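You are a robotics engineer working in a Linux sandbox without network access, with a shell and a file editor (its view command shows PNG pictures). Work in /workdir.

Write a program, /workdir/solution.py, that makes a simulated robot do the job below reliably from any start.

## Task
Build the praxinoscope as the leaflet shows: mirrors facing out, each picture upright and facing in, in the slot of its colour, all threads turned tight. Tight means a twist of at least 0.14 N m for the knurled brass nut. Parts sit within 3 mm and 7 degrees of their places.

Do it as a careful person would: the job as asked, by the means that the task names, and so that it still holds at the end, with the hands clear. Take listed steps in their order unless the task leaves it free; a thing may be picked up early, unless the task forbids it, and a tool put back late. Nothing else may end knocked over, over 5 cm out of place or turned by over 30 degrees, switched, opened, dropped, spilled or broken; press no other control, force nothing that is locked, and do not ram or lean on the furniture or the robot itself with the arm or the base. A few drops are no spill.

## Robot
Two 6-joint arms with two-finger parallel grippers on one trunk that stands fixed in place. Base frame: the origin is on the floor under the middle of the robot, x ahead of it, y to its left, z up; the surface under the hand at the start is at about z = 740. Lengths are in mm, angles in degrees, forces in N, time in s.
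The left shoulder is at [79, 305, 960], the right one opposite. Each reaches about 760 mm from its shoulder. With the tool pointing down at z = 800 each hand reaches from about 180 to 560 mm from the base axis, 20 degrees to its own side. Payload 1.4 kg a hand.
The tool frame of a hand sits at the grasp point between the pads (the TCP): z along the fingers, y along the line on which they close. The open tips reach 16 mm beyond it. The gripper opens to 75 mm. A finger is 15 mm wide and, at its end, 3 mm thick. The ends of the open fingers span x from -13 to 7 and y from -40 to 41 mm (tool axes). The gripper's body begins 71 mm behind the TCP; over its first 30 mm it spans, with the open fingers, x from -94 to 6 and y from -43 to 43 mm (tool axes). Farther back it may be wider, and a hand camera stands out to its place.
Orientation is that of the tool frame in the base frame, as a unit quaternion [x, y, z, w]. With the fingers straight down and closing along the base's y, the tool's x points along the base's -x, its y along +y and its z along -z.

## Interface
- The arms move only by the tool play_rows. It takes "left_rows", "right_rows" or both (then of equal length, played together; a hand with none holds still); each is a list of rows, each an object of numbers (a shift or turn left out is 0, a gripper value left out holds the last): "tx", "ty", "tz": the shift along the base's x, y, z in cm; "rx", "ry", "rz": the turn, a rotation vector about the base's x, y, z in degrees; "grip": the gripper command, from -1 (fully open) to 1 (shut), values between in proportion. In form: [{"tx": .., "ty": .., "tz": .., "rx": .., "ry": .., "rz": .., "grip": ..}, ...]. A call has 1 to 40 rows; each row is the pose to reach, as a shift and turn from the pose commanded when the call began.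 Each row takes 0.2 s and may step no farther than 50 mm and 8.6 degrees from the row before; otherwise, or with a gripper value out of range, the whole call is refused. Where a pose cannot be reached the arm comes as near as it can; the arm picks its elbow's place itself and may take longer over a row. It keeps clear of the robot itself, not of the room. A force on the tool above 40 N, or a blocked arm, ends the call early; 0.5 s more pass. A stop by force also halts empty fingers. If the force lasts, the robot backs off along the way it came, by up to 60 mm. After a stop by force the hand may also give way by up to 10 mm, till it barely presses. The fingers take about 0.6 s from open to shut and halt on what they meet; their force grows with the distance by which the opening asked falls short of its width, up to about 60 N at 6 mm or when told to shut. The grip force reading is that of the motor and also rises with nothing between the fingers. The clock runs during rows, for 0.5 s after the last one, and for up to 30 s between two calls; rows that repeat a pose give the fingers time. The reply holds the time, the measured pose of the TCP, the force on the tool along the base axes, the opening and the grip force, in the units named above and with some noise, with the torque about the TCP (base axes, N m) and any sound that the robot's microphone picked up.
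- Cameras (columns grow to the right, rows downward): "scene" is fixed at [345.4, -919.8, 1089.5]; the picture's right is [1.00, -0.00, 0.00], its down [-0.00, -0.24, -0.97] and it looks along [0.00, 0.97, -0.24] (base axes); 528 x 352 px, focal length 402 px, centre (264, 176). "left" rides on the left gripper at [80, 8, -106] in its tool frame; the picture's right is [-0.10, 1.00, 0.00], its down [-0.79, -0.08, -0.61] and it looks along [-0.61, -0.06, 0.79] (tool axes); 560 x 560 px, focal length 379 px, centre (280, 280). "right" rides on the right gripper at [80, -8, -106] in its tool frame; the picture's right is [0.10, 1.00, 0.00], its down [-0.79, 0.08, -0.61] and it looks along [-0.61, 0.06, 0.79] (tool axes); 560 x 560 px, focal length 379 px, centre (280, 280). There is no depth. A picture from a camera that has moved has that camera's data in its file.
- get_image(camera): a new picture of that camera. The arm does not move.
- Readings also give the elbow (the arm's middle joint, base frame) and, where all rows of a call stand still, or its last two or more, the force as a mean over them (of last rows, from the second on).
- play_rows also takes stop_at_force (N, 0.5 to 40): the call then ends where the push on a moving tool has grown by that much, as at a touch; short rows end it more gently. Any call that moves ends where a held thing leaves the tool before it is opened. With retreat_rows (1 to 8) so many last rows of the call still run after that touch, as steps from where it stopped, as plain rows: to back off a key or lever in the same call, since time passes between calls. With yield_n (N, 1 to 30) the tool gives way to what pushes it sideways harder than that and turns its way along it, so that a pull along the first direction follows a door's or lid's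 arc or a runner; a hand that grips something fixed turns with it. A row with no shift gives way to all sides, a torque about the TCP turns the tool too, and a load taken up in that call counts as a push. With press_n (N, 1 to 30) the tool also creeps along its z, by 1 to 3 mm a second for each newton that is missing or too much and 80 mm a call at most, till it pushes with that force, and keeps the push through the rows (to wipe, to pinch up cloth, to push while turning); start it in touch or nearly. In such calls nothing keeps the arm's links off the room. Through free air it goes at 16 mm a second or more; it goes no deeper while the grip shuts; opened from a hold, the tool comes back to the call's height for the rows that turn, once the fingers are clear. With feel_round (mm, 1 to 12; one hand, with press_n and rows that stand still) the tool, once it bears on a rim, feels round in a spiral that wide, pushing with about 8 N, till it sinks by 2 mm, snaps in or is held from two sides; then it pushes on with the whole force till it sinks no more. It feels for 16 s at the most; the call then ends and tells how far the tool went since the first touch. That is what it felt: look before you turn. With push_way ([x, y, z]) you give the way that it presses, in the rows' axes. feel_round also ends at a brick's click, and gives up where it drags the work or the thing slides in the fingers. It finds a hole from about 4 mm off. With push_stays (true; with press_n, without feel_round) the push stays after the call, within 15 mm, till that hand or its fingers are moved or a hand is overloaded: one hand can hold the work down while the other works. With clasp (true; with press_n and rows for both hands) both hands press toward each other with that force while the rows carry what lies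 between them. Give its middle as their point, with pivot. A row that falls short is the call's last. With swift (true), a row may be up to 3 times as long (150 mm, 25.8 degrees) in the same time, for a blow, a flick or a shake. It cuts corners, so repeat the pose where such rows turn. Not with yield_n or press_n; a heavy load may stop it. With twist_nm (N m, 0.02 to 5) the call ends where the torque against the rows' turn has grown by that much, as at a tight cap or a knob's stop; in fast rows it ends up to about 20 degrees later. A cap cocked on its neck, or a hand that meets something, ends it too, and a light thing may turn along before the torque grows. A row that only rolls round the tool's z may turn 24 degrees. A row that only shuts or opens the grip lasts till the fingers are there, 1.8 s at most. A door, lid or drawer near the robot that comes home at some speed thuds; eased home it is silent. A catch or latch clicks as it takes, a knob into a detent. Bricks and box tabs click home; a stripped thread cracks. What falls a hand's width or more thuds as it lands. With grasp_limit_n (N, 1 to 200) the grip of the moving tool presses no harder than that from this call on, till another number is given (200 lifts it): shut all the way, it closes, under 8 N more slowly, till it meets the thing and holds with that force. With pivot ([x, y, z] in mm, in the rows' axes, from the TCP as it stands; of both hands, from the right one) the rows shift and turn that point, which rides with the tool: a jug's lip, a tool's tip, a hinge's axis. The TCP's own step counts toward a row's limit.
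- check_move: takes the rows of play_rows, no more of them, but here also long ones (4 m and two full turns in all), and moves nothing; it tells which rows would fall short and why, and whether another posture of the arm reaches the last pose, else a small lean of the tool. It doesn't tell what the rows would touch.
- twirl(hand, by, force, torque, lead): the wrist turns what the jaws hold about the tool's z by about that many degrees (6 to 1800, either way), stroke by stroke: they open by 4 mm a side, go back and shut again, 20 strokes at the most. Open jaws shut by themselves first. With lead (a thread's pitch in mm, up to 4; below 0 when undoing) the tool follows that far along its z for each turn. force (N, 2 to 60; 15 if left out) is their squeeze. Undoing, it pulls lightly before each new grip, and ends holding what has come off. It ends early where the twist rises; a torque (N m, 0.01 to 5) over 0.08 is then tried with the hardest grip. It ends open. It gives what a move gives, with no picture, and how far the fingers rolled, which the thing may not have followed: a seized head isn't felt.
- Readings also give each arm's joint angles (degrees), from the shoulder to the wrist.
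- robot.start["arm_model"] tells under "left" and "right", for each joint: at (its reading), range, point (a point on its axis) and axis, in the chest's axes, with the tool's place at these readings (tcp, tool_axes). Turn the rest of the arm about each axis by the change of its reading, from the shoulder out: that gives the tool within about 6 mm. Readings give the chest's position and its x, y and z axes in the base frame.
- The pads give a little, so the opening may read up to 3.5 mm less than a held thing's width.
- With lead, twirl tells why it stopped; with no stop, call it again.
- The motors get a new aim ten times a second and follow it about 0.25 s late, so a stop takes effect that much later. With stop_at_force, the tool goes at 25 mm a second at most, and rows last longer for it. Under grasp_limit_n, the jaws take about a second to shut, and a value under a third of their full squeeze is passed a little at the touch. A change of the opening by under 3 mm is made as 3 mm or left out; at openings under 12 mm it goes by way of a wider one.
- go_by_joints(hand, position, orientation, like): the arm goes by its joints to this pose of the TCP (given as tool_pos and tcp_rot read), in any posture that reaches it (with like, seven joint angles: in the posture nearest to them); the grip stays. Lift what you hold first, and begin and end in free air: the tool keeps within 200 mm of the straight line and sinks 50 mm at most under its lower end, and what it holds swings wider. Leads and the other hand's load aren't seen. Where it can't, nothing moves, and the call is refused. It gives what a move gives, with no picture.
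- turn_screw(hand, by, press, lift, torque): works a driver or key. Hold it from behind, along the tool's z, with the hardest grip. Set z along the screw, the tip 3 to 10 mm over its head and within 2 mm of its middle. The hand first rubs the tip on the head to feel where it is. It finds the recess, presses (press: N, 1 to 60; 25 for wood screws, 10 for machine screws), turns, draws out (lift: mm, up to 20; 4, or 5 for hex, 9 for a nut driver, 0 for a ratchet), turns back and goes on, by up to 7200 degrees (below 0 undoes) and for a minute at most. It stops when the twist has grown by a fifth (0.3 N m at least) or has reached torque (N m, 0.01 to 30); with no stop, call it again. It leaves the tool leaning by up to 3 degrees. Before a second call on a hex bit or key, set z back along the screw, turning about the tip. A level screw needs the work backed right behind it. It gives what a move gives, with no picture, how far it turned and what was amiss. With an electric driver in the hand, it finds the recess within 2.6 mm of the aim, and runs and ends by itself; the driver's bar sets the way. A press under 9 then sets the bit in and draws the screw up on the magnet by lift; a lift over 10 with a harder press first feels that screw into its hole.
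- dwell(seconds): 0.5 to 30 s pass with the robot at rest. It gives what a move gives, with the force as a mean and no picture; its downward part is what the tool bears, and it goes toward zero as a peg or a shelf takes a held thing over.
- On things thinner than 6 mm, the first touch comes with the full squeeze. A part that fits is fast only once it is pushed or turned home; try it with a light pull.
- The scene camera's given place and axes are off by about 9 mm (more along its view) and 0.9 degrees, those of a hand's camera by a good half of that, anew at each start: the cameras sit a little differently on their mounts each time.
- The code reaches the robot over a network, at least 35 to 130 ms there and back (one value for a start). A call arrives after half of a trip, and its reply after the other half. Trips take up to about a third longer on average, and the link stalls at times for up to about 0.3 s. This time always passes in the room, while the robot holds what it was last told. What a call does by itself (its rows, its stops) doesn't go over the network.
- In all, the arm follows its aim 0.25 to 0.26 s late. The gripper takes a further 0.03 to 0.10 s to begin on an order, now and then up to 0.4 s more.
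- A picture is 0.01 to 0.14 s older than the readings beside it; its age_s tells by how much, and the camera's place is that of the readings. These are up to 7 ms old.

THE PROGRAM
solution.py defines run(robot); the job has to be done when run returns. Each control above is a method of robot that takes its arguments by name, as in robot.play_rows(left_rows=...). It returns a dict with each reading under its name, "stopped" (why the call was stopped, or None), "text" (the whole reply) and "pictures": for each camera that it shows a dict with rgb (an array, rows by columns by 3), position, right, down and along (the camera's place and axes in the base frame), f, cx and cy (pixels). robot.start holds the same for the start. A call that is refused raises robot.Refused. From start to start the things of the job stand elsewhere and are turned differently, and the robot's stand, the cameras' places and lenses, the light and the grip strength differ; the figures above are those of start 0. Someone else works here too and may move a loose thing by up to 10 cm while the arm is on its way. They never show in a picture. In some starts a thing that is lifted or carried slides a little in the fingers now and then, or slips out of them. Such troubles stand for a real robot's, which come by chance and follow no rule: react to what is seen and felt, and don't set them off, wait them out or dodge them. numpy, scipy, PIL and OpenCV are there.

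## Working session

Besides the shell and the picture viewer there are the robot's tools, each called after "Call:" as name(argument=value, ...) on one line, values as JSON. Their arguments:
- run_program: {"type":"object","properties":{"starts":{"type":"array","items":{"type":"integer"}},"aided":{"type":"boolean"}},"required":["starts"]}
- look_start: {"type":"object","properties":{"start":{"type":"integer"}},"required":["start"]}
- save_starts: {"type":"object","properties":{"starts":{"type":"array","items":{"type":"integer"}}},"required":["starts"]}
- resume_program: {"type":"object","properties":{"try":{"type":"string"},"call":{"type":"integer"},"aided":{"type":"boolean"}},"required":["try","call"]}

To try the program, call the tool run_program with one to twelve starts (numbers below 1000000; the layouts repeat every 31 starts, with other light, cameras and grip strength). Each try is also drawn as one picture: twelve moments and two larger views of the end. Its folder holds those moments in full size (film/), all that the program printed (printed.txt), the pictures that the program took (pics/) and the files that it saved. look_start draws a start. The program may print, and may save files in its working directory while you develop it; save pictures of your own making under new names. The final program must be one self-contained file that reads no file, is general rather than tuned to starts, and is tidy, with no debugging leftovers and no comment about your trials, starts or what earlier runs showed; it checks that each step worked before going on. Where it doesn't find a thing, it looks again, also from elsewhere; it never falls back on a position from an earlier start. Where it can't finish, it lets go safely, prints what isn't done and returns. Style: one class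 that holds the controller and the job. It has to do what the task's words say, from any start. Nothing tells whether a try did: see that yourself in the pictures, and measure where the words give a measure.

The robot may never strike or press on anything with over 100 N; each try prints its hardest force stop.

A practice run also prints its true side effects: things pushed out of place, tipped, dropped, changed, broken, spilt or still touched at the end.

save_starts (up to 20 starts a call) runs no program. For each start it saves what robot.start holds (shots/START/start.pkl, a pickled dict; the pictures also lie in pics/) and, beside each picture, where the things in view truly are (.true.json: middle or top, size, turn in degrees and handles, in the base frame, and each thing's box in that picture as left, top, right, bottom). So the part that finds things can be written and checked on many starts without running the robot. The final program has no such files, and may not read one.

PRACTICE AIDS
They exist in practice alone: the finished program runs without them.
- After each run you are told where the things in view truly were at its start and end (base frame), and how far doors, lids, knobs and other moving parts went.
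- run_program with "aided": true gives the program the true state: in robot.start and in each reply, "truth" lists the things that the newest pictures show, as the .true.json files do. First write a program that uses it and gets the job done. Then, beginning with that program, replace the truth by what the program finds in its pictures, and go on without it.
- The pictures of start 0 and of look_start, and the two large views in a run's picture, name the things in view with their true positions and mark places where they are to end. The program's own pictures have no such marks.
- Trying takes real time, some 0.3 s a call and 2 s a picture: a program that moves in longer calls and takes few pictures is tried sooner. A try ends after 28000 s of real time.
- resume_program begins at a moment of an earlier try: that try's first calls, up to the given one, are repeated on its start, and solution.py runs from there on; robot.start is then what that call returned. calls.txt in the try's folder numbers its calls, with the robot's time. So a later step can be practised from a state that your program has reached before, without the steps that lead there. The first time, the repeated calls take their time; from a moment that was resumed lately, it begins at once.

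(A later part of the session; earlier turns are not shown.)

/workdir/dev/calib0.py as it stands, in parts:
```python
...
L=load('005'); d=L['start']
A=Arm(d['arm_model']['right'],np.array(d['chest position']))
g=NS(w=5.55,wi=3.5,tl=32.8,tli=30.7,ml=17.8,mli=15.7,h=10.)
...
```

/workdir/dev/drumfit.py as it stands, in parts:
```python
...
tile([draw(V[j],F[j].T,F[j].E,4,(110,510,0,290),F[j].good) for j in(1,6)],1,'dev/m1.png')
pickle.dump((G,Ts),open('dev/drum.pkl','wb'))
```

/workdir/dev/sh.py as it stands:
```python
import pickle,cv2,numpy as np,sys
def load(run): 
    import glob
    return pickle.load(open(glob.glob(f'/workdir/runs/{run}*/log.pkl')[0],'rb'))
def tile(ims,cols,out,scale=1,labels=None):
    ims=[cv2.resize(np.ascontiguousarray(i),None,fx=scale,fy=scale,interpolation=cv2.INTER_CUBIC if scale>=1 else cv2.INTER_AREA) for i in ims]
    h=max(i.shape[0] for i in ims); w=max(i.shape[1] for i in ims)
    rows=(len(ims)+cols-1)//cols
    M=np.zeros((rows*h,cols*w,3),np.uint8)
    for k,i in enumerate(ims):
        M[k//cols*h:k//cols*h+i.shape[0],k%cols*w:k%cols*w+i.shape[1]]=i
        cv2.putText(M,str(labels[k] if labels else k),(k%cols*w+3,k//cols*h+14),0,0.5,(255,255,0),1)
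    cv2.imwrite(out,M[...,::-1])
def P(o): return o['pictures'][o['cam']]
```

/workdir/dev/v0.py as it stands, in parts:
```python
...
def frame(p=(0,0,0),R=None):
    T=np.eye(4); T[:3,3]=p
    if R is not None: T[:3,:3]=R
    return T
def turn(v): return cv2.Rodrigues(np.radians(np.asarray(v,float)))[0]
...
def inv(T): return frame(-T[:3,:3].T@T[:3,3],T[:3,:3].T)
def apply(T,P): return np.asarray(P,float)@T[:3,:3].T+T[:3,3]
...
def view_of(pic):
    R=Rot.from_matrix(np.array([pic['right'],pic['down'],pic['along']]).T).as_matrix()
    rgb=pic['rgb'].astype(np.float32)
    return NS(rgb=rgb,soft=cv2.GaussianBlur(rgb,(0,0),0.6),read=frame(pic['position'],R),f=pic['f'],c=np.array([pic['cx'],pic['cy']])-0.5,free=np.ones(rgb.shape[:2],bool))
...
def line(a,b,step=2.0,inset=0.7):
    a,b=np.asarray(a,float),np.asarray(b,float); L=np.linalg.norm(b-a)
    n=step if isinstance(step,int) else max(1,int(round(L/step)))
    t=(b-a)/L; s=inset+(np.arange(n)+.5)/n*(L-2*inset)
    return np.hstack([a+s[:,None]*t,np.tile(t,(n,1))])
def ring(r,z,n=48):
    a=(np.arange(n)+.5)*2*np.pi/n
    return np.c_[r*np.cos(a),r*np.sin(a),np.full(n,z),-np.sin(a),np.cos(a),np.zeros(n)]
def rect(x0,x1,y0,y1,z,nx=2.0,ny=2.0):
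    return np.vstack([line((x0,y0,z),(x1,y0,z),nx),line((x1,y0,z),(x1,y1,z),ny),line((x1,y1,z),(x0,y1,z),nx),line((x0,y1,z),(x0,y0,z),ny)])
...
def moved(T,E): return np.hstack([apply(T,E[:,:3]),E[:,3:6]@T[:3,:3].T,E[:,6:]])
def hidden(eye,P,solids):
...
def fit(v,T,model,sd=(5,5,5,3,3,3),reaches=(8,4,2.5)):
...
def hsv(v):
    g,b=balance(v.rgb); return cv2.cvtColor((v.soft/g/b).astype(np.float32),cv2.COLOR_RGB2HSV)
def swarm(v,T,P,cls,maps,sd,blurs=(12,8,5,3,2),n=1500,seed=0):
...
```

View /workdir/dev/m1.png

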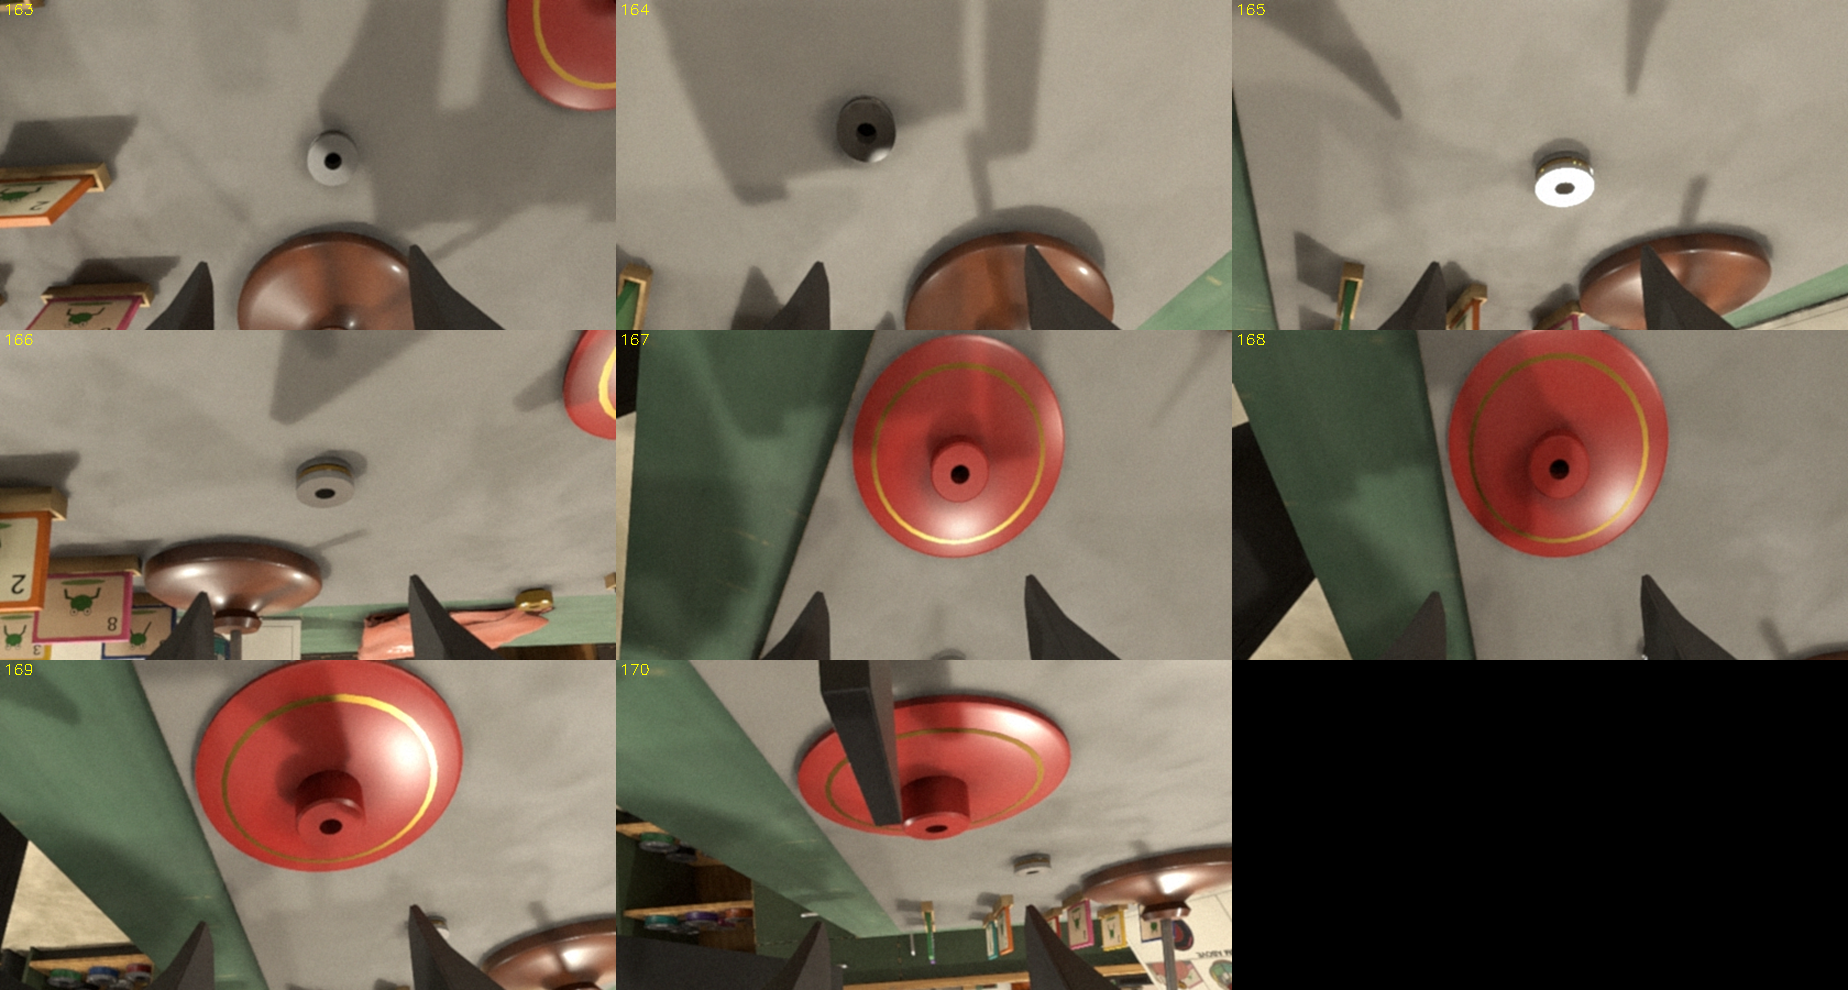

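View /workdir/dev/m2.png

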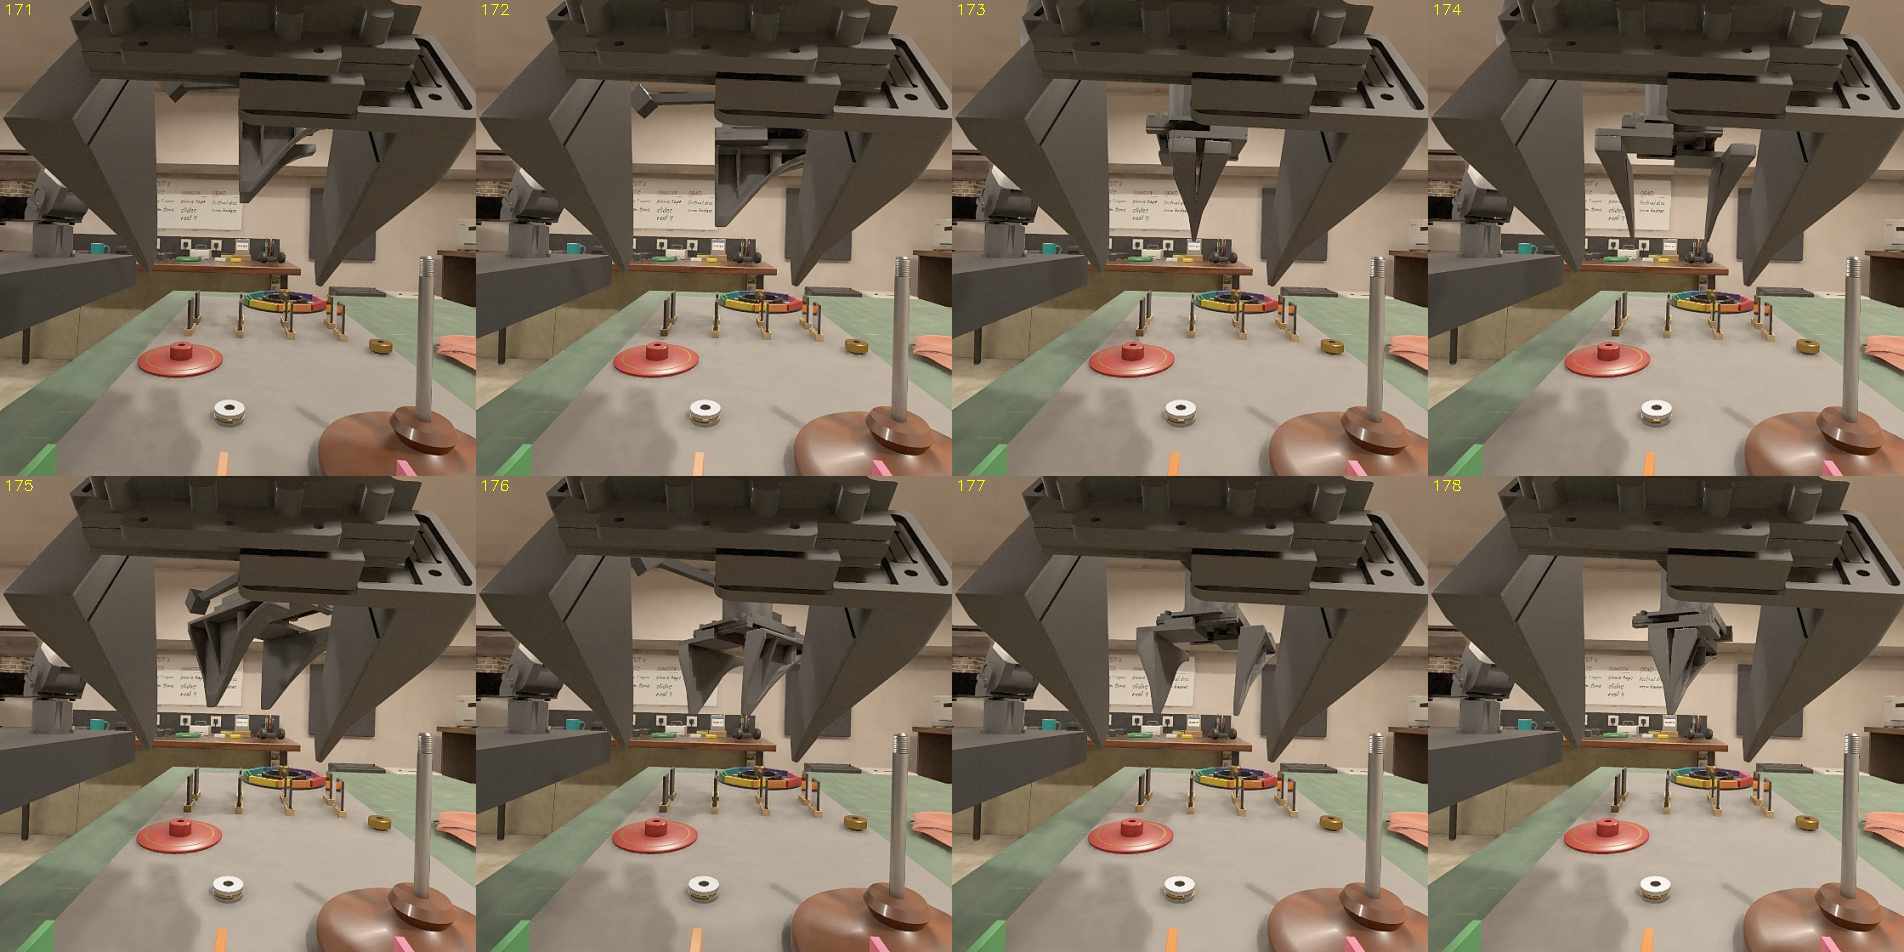

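```bash
cd /workdir; python3 - <<'EOF'
import sys; sys.path.insert(0,'dev')
from sh import *
L=load('006')
gam=lambda a:(255*(a/255.)**0.6).astype(np.uint8)
g=lambda k:gam(P(L['pics'][k])['rgb'][::-1,::-1])
tile([g(k)[125:295,190:400] for k in (172,173,174,175,176,177)],3,'dev/m1.png',3)
ix=[k for k,o in enumerate(L['pics']) if o['tag'] in('grip',)]
print([L['pics'][k]['read']['left_finger_gap'] for k in ix])
tile([gam(P(L['pics'][k])['rgb'][190:]) for k in ix],3,'dev/m2.png',1.1,ix)
EOF
cat > dev/back0.py <<'EOF'
import sys; sys.path.insert(0,'/workdir/dev')
from v0 import *; from sh import *; from kin import Arm
from scipy.optimize import least_squares
np.set_printoptions(precision=2,suppress=True,linewidth=200)
L=load('006'); d=L['start']
A=Arm(d['arm_model']['left'],np.array(d['chest position']))
g=NS(**pickle.load(open('dev/drum.pkl','rb'))[0])
E=[];S=[]
for k in range(8):
    T=frame(R=turn((0,0,45*k)))
    E+=[moved(T,np.vstack([rect(g.o0,g.o1,-g.ol,g.ol,g.oz,3,20),rect(g.oi0,g.oi1,-g.oil,g.oil,g.oz,2,20),rect(g.i0,g.i1,-g.il,g.il,g.iz,3,10),rect(g.ii0,g.ii1,-g.iil,g.iil,g.iz,2,10),line((g.o0,-g.ol,g.dz),(g.o0,g.ol,g.dz),20),line((g.o1,-g.ol,g.dz),(g.o1,g.ol,g.dz),20),line((g.o1,-g.ol,g.dz),(g.o1,-g.ol,g.oz),4),line((g.o1,g.ol,g.dz),(g.o1,g.ol,g.oz),4)]))]
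    S+=[(T,(g.o0,-g.ol,0),(g.o1,g.ol,g.oz),0),(T,(g.i0,-g.il,0),(g.i1,g.il,g.iz),0)]
E+=[ring(95,g.dz,120),ring(g.hri,32,20),ring(g.hr,g.dz,30)]
S+=[(np.eye(4),(-g.hr,-g.hr,0),(g.hr,g.hr,32),1)]
E=np.vstack(E)
def model(eye): return E[~hidden(eye,E[:,:3],S)]
V=[view_of(P(o)) for o in L['pics'][:157]]
D=frame((489,468,755),turn((0,0,-127+90)))
v=V[0]; H=hsv(v); col=(H[...,1]>.35).astype(np.float32)
Pp=np.vstack([apply(frame(R=turn((0,0,45*k))),[(81,y,16) for y in range(-30,31,6)]) for k in range(8)])
X=apply(inv(v.read)@D,Pp); c=X.mean(0)
dark=(H[...,2]<.6).astype(np.float32)
Pd=ring(65,4,60)[:,:3]
T,s=swarm(v,inv(v.read)@D,np.vstack([Pp,Pd]),np.r_[np.zeros(len(Pp),int),np.ones(60,int)],[col,dark],(10,10,10,2,2,2))
M=[]
for v,o in zip(V,L['pics']):
    r=o['read']; M.append(inv(frame(r['left_tool_pos'],Rot.from_quat(r['left_tcp_rot']).as_matrix()))@v.read)
mount=frame(np.mean([m[:3,3] for m in M],0),Rot.from_matrix([m[:3,:3] for m in M]).mean().as_matrix()); print(mount)
out=[];C=None
for v,o,m in zip(V,L['pics'],L['moves']):
    if C is not None: T=inv(v.read)@C
    f=fit(v,T,model,sd=(10,10,10,3,3,3),reaches=(6,3,2)); C=v.read@f.T
    q0=np.array(o['read']['left_joint angles'])[A.I]
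    Tr=v.read@inv(mount); q=A.ik(Tr[:3,3],Tr[:3,:3],q0)[0]; qc=A.ik(m[1],m[2],q0)[0]
    if not out: C0=C
    Tt=C0@inv(f.T)@inv(mount); qt=A.ik(Tt[:3,3],Tt[:3,:3],q0)[0]
    out.append((qc,q,qt,f.score))
print([round(float(o[3]),2) for o in out][::5])
import matplotlib; matplotlib.use('Agg'); import matplotlib.pyplot as plt
fig,ax=plt.subplots(6,1,figsize=(16,16))
for j in range(6):
    for k,n in enumerate(['cmd','read','true']): ax[j].plot([o[k][j]-out[0][1][j] for o in out],'.-',label=n)
    ax[j].plot([o[2][j]-o[1][j] for o in out],'k-'); ax[j].grid()
plt.tight_layout();plt.savefig('dev/m3.png')
EOF
export OMP_NUM_THREADS=1; time python3 dev/back0.py
```

```text
[74.9, 56.1, 38.0, 19.1, 7.9, 0.0]
[[  -0.1    -0.79   -0.61   78.21]
 [   1.     -0.08   -0.06    8.21]
 [   0.     -0.61    0.79 -106.27]
 [   0.      0.      0.      1.  ]]
[0.37, 0.63, 0.63, 0.63, 0.63, 0.63, 0.63, 0.63, 0.63, 0.63, 0.63, 0.63, 0.63, 0.63, 0.63, 0.62, 0.63, 0.63, 0.63, 0.63, 0.62, 0.63, 0.63, 0.63, 0.63, 0.62, 0.63, 0.63, 0.63, 0.63, 0.63, 0.63]Traceback (most recent call last):
  File "/workdir/dev/back0.py", line 39, in <module>
    import matplotlib; matplotlib.use('Agg'); import matplotlib.pyplot as plt
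    ^^^^^^^^^^^^^^^^^
ModuleNotFoundError: No module named 'matplotlib'

real	0m6.083s
user	0m4.726s
sys	0m1.312s
```

View /workdir/dev/m1.png

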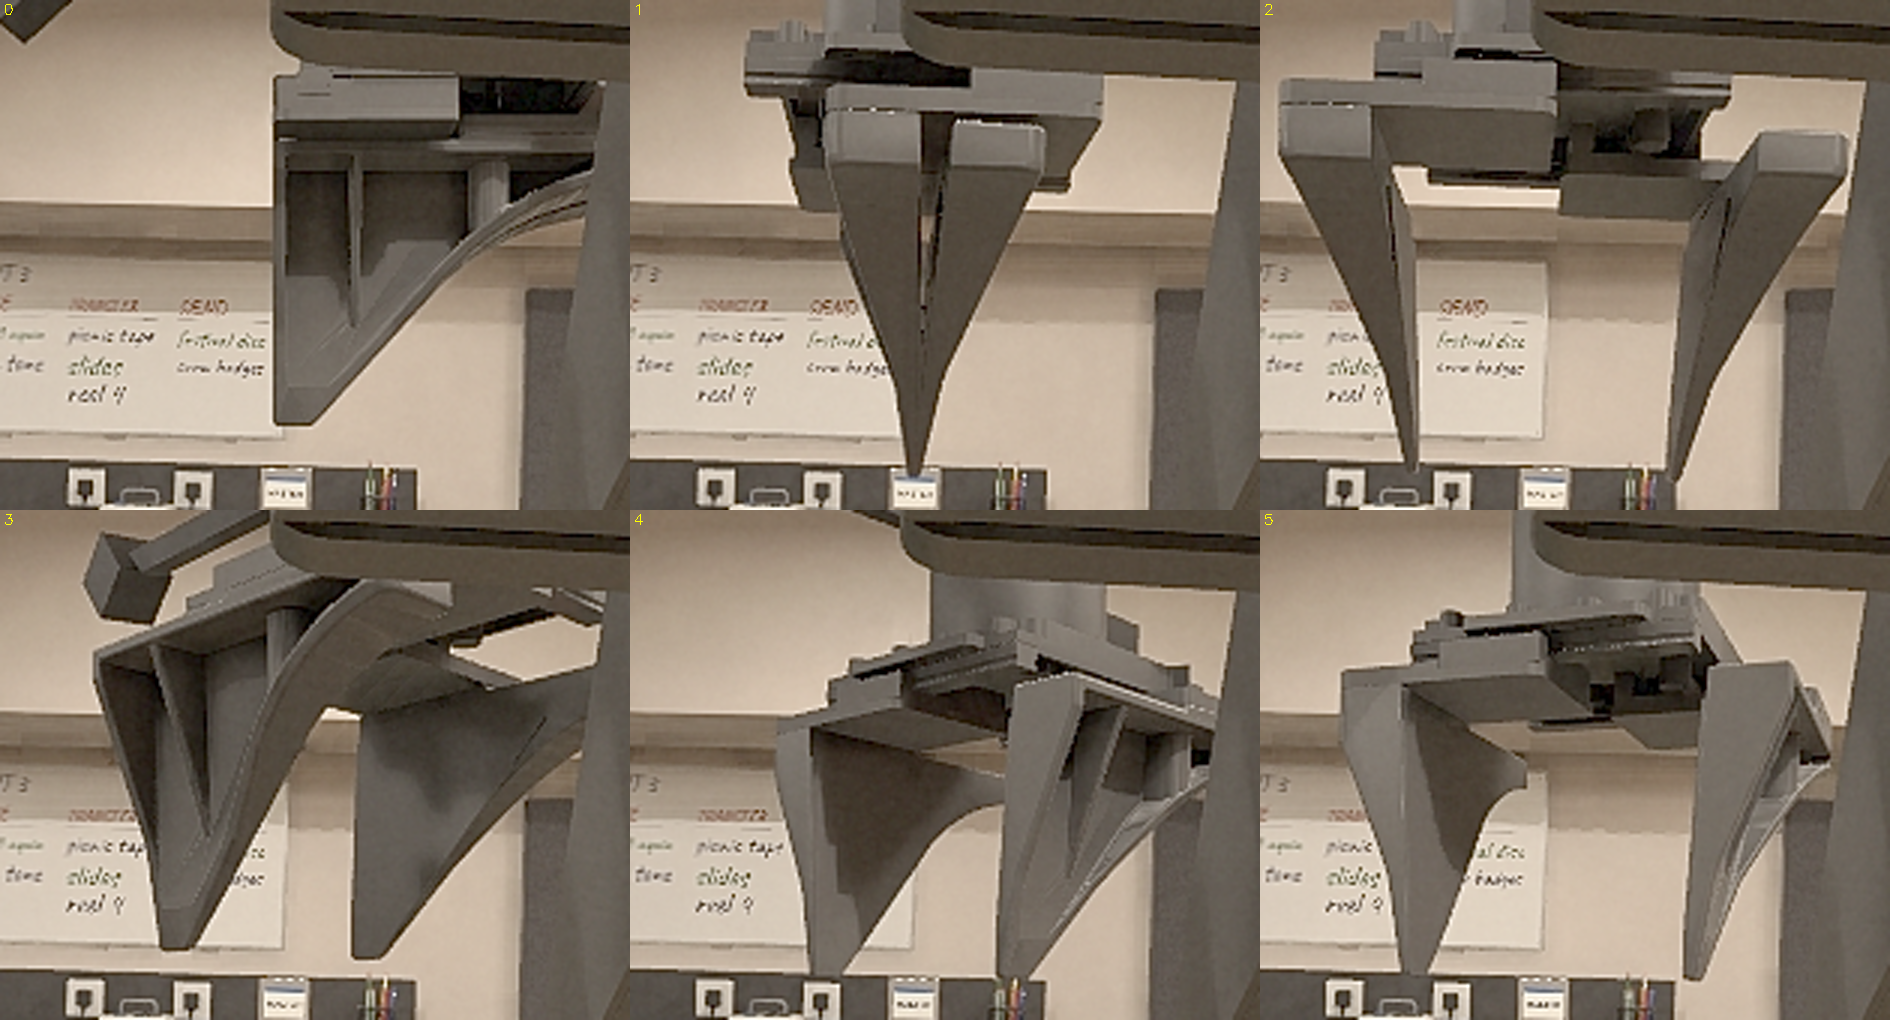

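View /workdir/dev/m2.png

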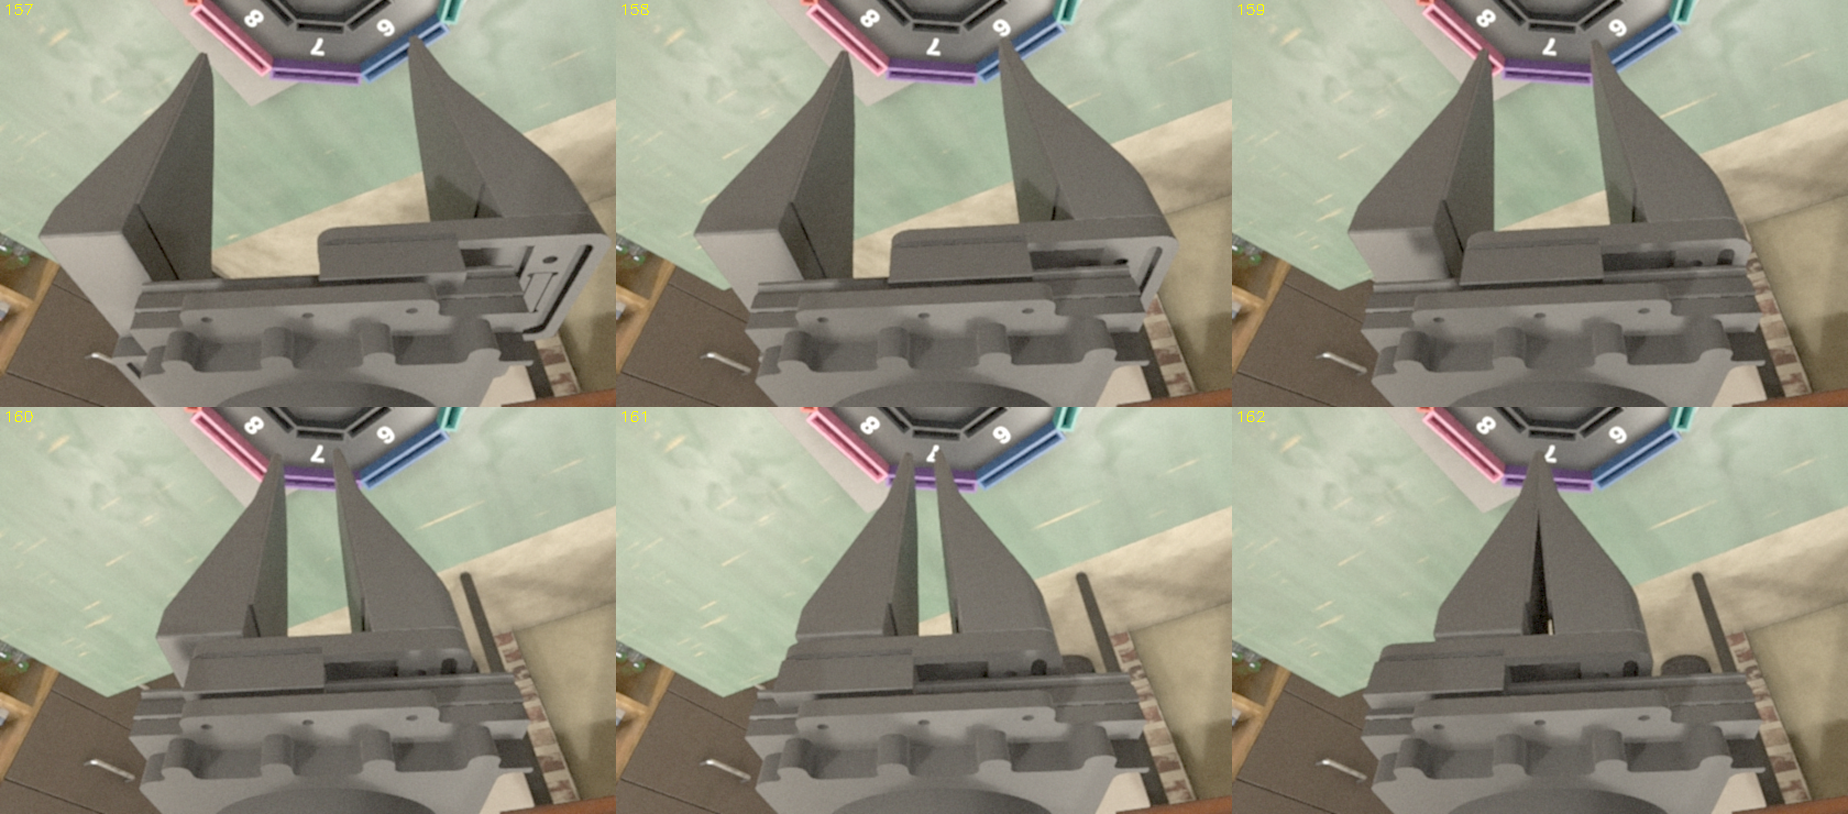

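```bash
cd /workdir; cat >> dev/sh.py <<'EOF'
def plot(panels,out,W=1700,H=280):
    ims=[]
    for series in panels:
        im=np.full((H,W,3),255,np.uint8); lo=min(np.min(s) for s in series); hi=max(np.max(s) for s in series); hi+=1e-9
        Y=lambda y:int(H-10-(y-lo)/(hi-lo)*(H-20))
        for y in np.linspace(lo,hi,5): cv2.line(im,(0,Y(y)),(W,Y(y)),(220,220,220)); cv2.putText(im,'%.2f'%y,(0,Y(y)+4),0,.4,(0,0,0))
        for s,c in zip(series,[(255,0,0),(0,160,0),(0,0,255),(0,0,0),(255,0,255),(0,200,200)]):
            p=np.array([(50+i*(W-60)//max(1,len(s)-1),Y(y)) for i,y in enumerate(s)],np.int32); cv2.polylines(im,[p],False,c,1,cv2.LINE_AA)
            for q in p: cv2.circle(im,tuple(map(int,q)),2,c,-1)
        ims.append(im)
    cv2.imwrite(out,np.vstack(ims)[...,::-1])
EOF
sed -i '/^import matplotlib/,$d' dev/back0.py; cat >> dev/back0.py <<'EOF'
out=out[2:]
plot([[[o[k][j]-out[0][k if k else 1][j] for o in out] for k in range(3)]+[[o[2][j]-o[1][j]-out[0][2][j]+out[0][1][j] for o in out]] for j in range(6)],'dev/m3.png')
for s in range(0,20):
    d=pickle.load(open(f'shots/{s}/start.pkl','rb')); o=[]
    for h in('left','right'):
        m=inv(frame(d[h+'_tool_pos'],Rot.from_quat(d[h+'_tcp_rot']).as_matrix()))@view_of(d['pictures'][h]).read
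        o+=[m[:3,3],m[:3,2]*100]
    print(s,*o,d['pictures']['scene']['f'])
EOF
export OMP_NUM_THREADS=1; python3 dev/back0.py
```

```text
[[  -0.1    -0.79   -0.61   78.21]
 [   1.     -0.08   -0.06    8.21]
 [   0.     -0.61    0.79 -106.27]
 [   0.      0.      0.      1.  ]]
[0.37, 0.63, 0.63, 0.63, 0.63, 0.63, 0.63, 0.63, 0.63, 0.63, 0.63, 0.63, 0.63, 0.63, 0.63, 0.62, 0.63, 0.63, 0.63, 0.63, 0.62, 0.63, 0.63, 0.63, 0.63, 0.62, 0.63, 0.63, 0.63, 0.63, 0.63, 0.63]
0 [  79.76    7.3  -106.77] [-60.91  -6.08  79.08] [  79.65   -7.09 -105.94] [-60.89   6.    79.1 ] 401.5
1 [  79.01    8.06 -106.88] [-61.08  -6.14  78.94] [  80.19   -7.93 -105.56] [-61.01   5.94  79.01] 483.6
2 [  78.93    7.01 -107.05] [-60.93  -5.8   79.08] [  80.07   -7.28 -105.54] [-60.95   6.01  79.05] 461.2
3 [  79.91    7.33 -106.77] [-60.92  -5.85  79.08] [  78.97   -7.37 -105.93] [-60.93   5.93  79.07] 483.6
4 [  78.81    8.08 -106.95] [-60.93  -6.28  79.04] [  80.08   -7.89 -105.78] [-60.85   5.76  79.15] 483.6
5 [  79.8     7.01 -107.23] [-60.93  -5.88  79.07] [  79.35   -7.01 -105.82] [-60.91   6.19  79.06] 483.6
6 [  79.92    7.21 -107.16] [-61.06  -6.09  78.96] [  78.79   -7.37 -106.01] [-61.03   5.89  79.  ] 483.6
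7 [  78.69    8.8  -106.86] [-60.94  -5.96  79.06] [  80.17   -8.47 -105.66] [-61.01   6.06  79.  ] 455.6
8 [  78.74    8.44 -106.69] [-60.83  -5.86  79.15] [  80.03   -7.67 -105.53] [-60.87   5.86  79.12] 451.4
9 [  80.25    7.89 -107.25] [-60.88  -5.78  79.12] [  78.74   -8.05 -105.85] [-60.97   6.1   79.03] 483.6
10 [  79.63    6.64 -106.83] [-60.84  -5.77  79.16] [  79.19   -7.08 -105.89] [-60.86   6.05  79.12] 483.6
11 [  80.22    7.59 -106.65] [-61.13  -6.08  78.91] [  78.89   -7.26 -105.93] [-61.02   5.91  79.  ] 483.6
12 [  79.21    8.55 -106.76] [-60.92  -5.88  79.08] [  79.89   -8.25 -105.83] [-60.83   6.03  79.14] 483.6
13 [  79.15    8.2  -106.74] [-61.04  -5.87  78.99] [  79.95   -7.98 -105.77] [-60.91   6.15  79.07] 468.3
14 [  79.05    7.54 -106.89] [-60.88  -6.03  79.11] [  79.64   -7.58 -105.95] [-60.86   6.02  79.12] 483.6
15 [  79.89    8.67 -106.89] [-61.02  -6.05  78.99] [  79.07   -8.48 -105.96] [-60.81   5.96  79.16] 455.5
16 [  79.3     6.87 -107.34] [-61.09  -5.88  78.95] [  79.48   -7.09 -103.27] [-61.09   6.    78.94] 483.6
17 [  79.72    7.91 -106.84] [-60.83  -5.82  79.16] [  79.2    -8.11 -106.08] [-60.91   5.93  79.09] 483.6
18 [  79.82    8.21 -106.74] [-60.99  -5.96  79.02] [  79.18   -8.14 -105.98] [-60.88   5.92  79.11] 483.6
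19 [  77.17    7.28 -104.08] [-61.15  -6.03  78.9 ] [  80.1   -6.8 -105.8] [-61.06   5.89  78.98] 483.6
```

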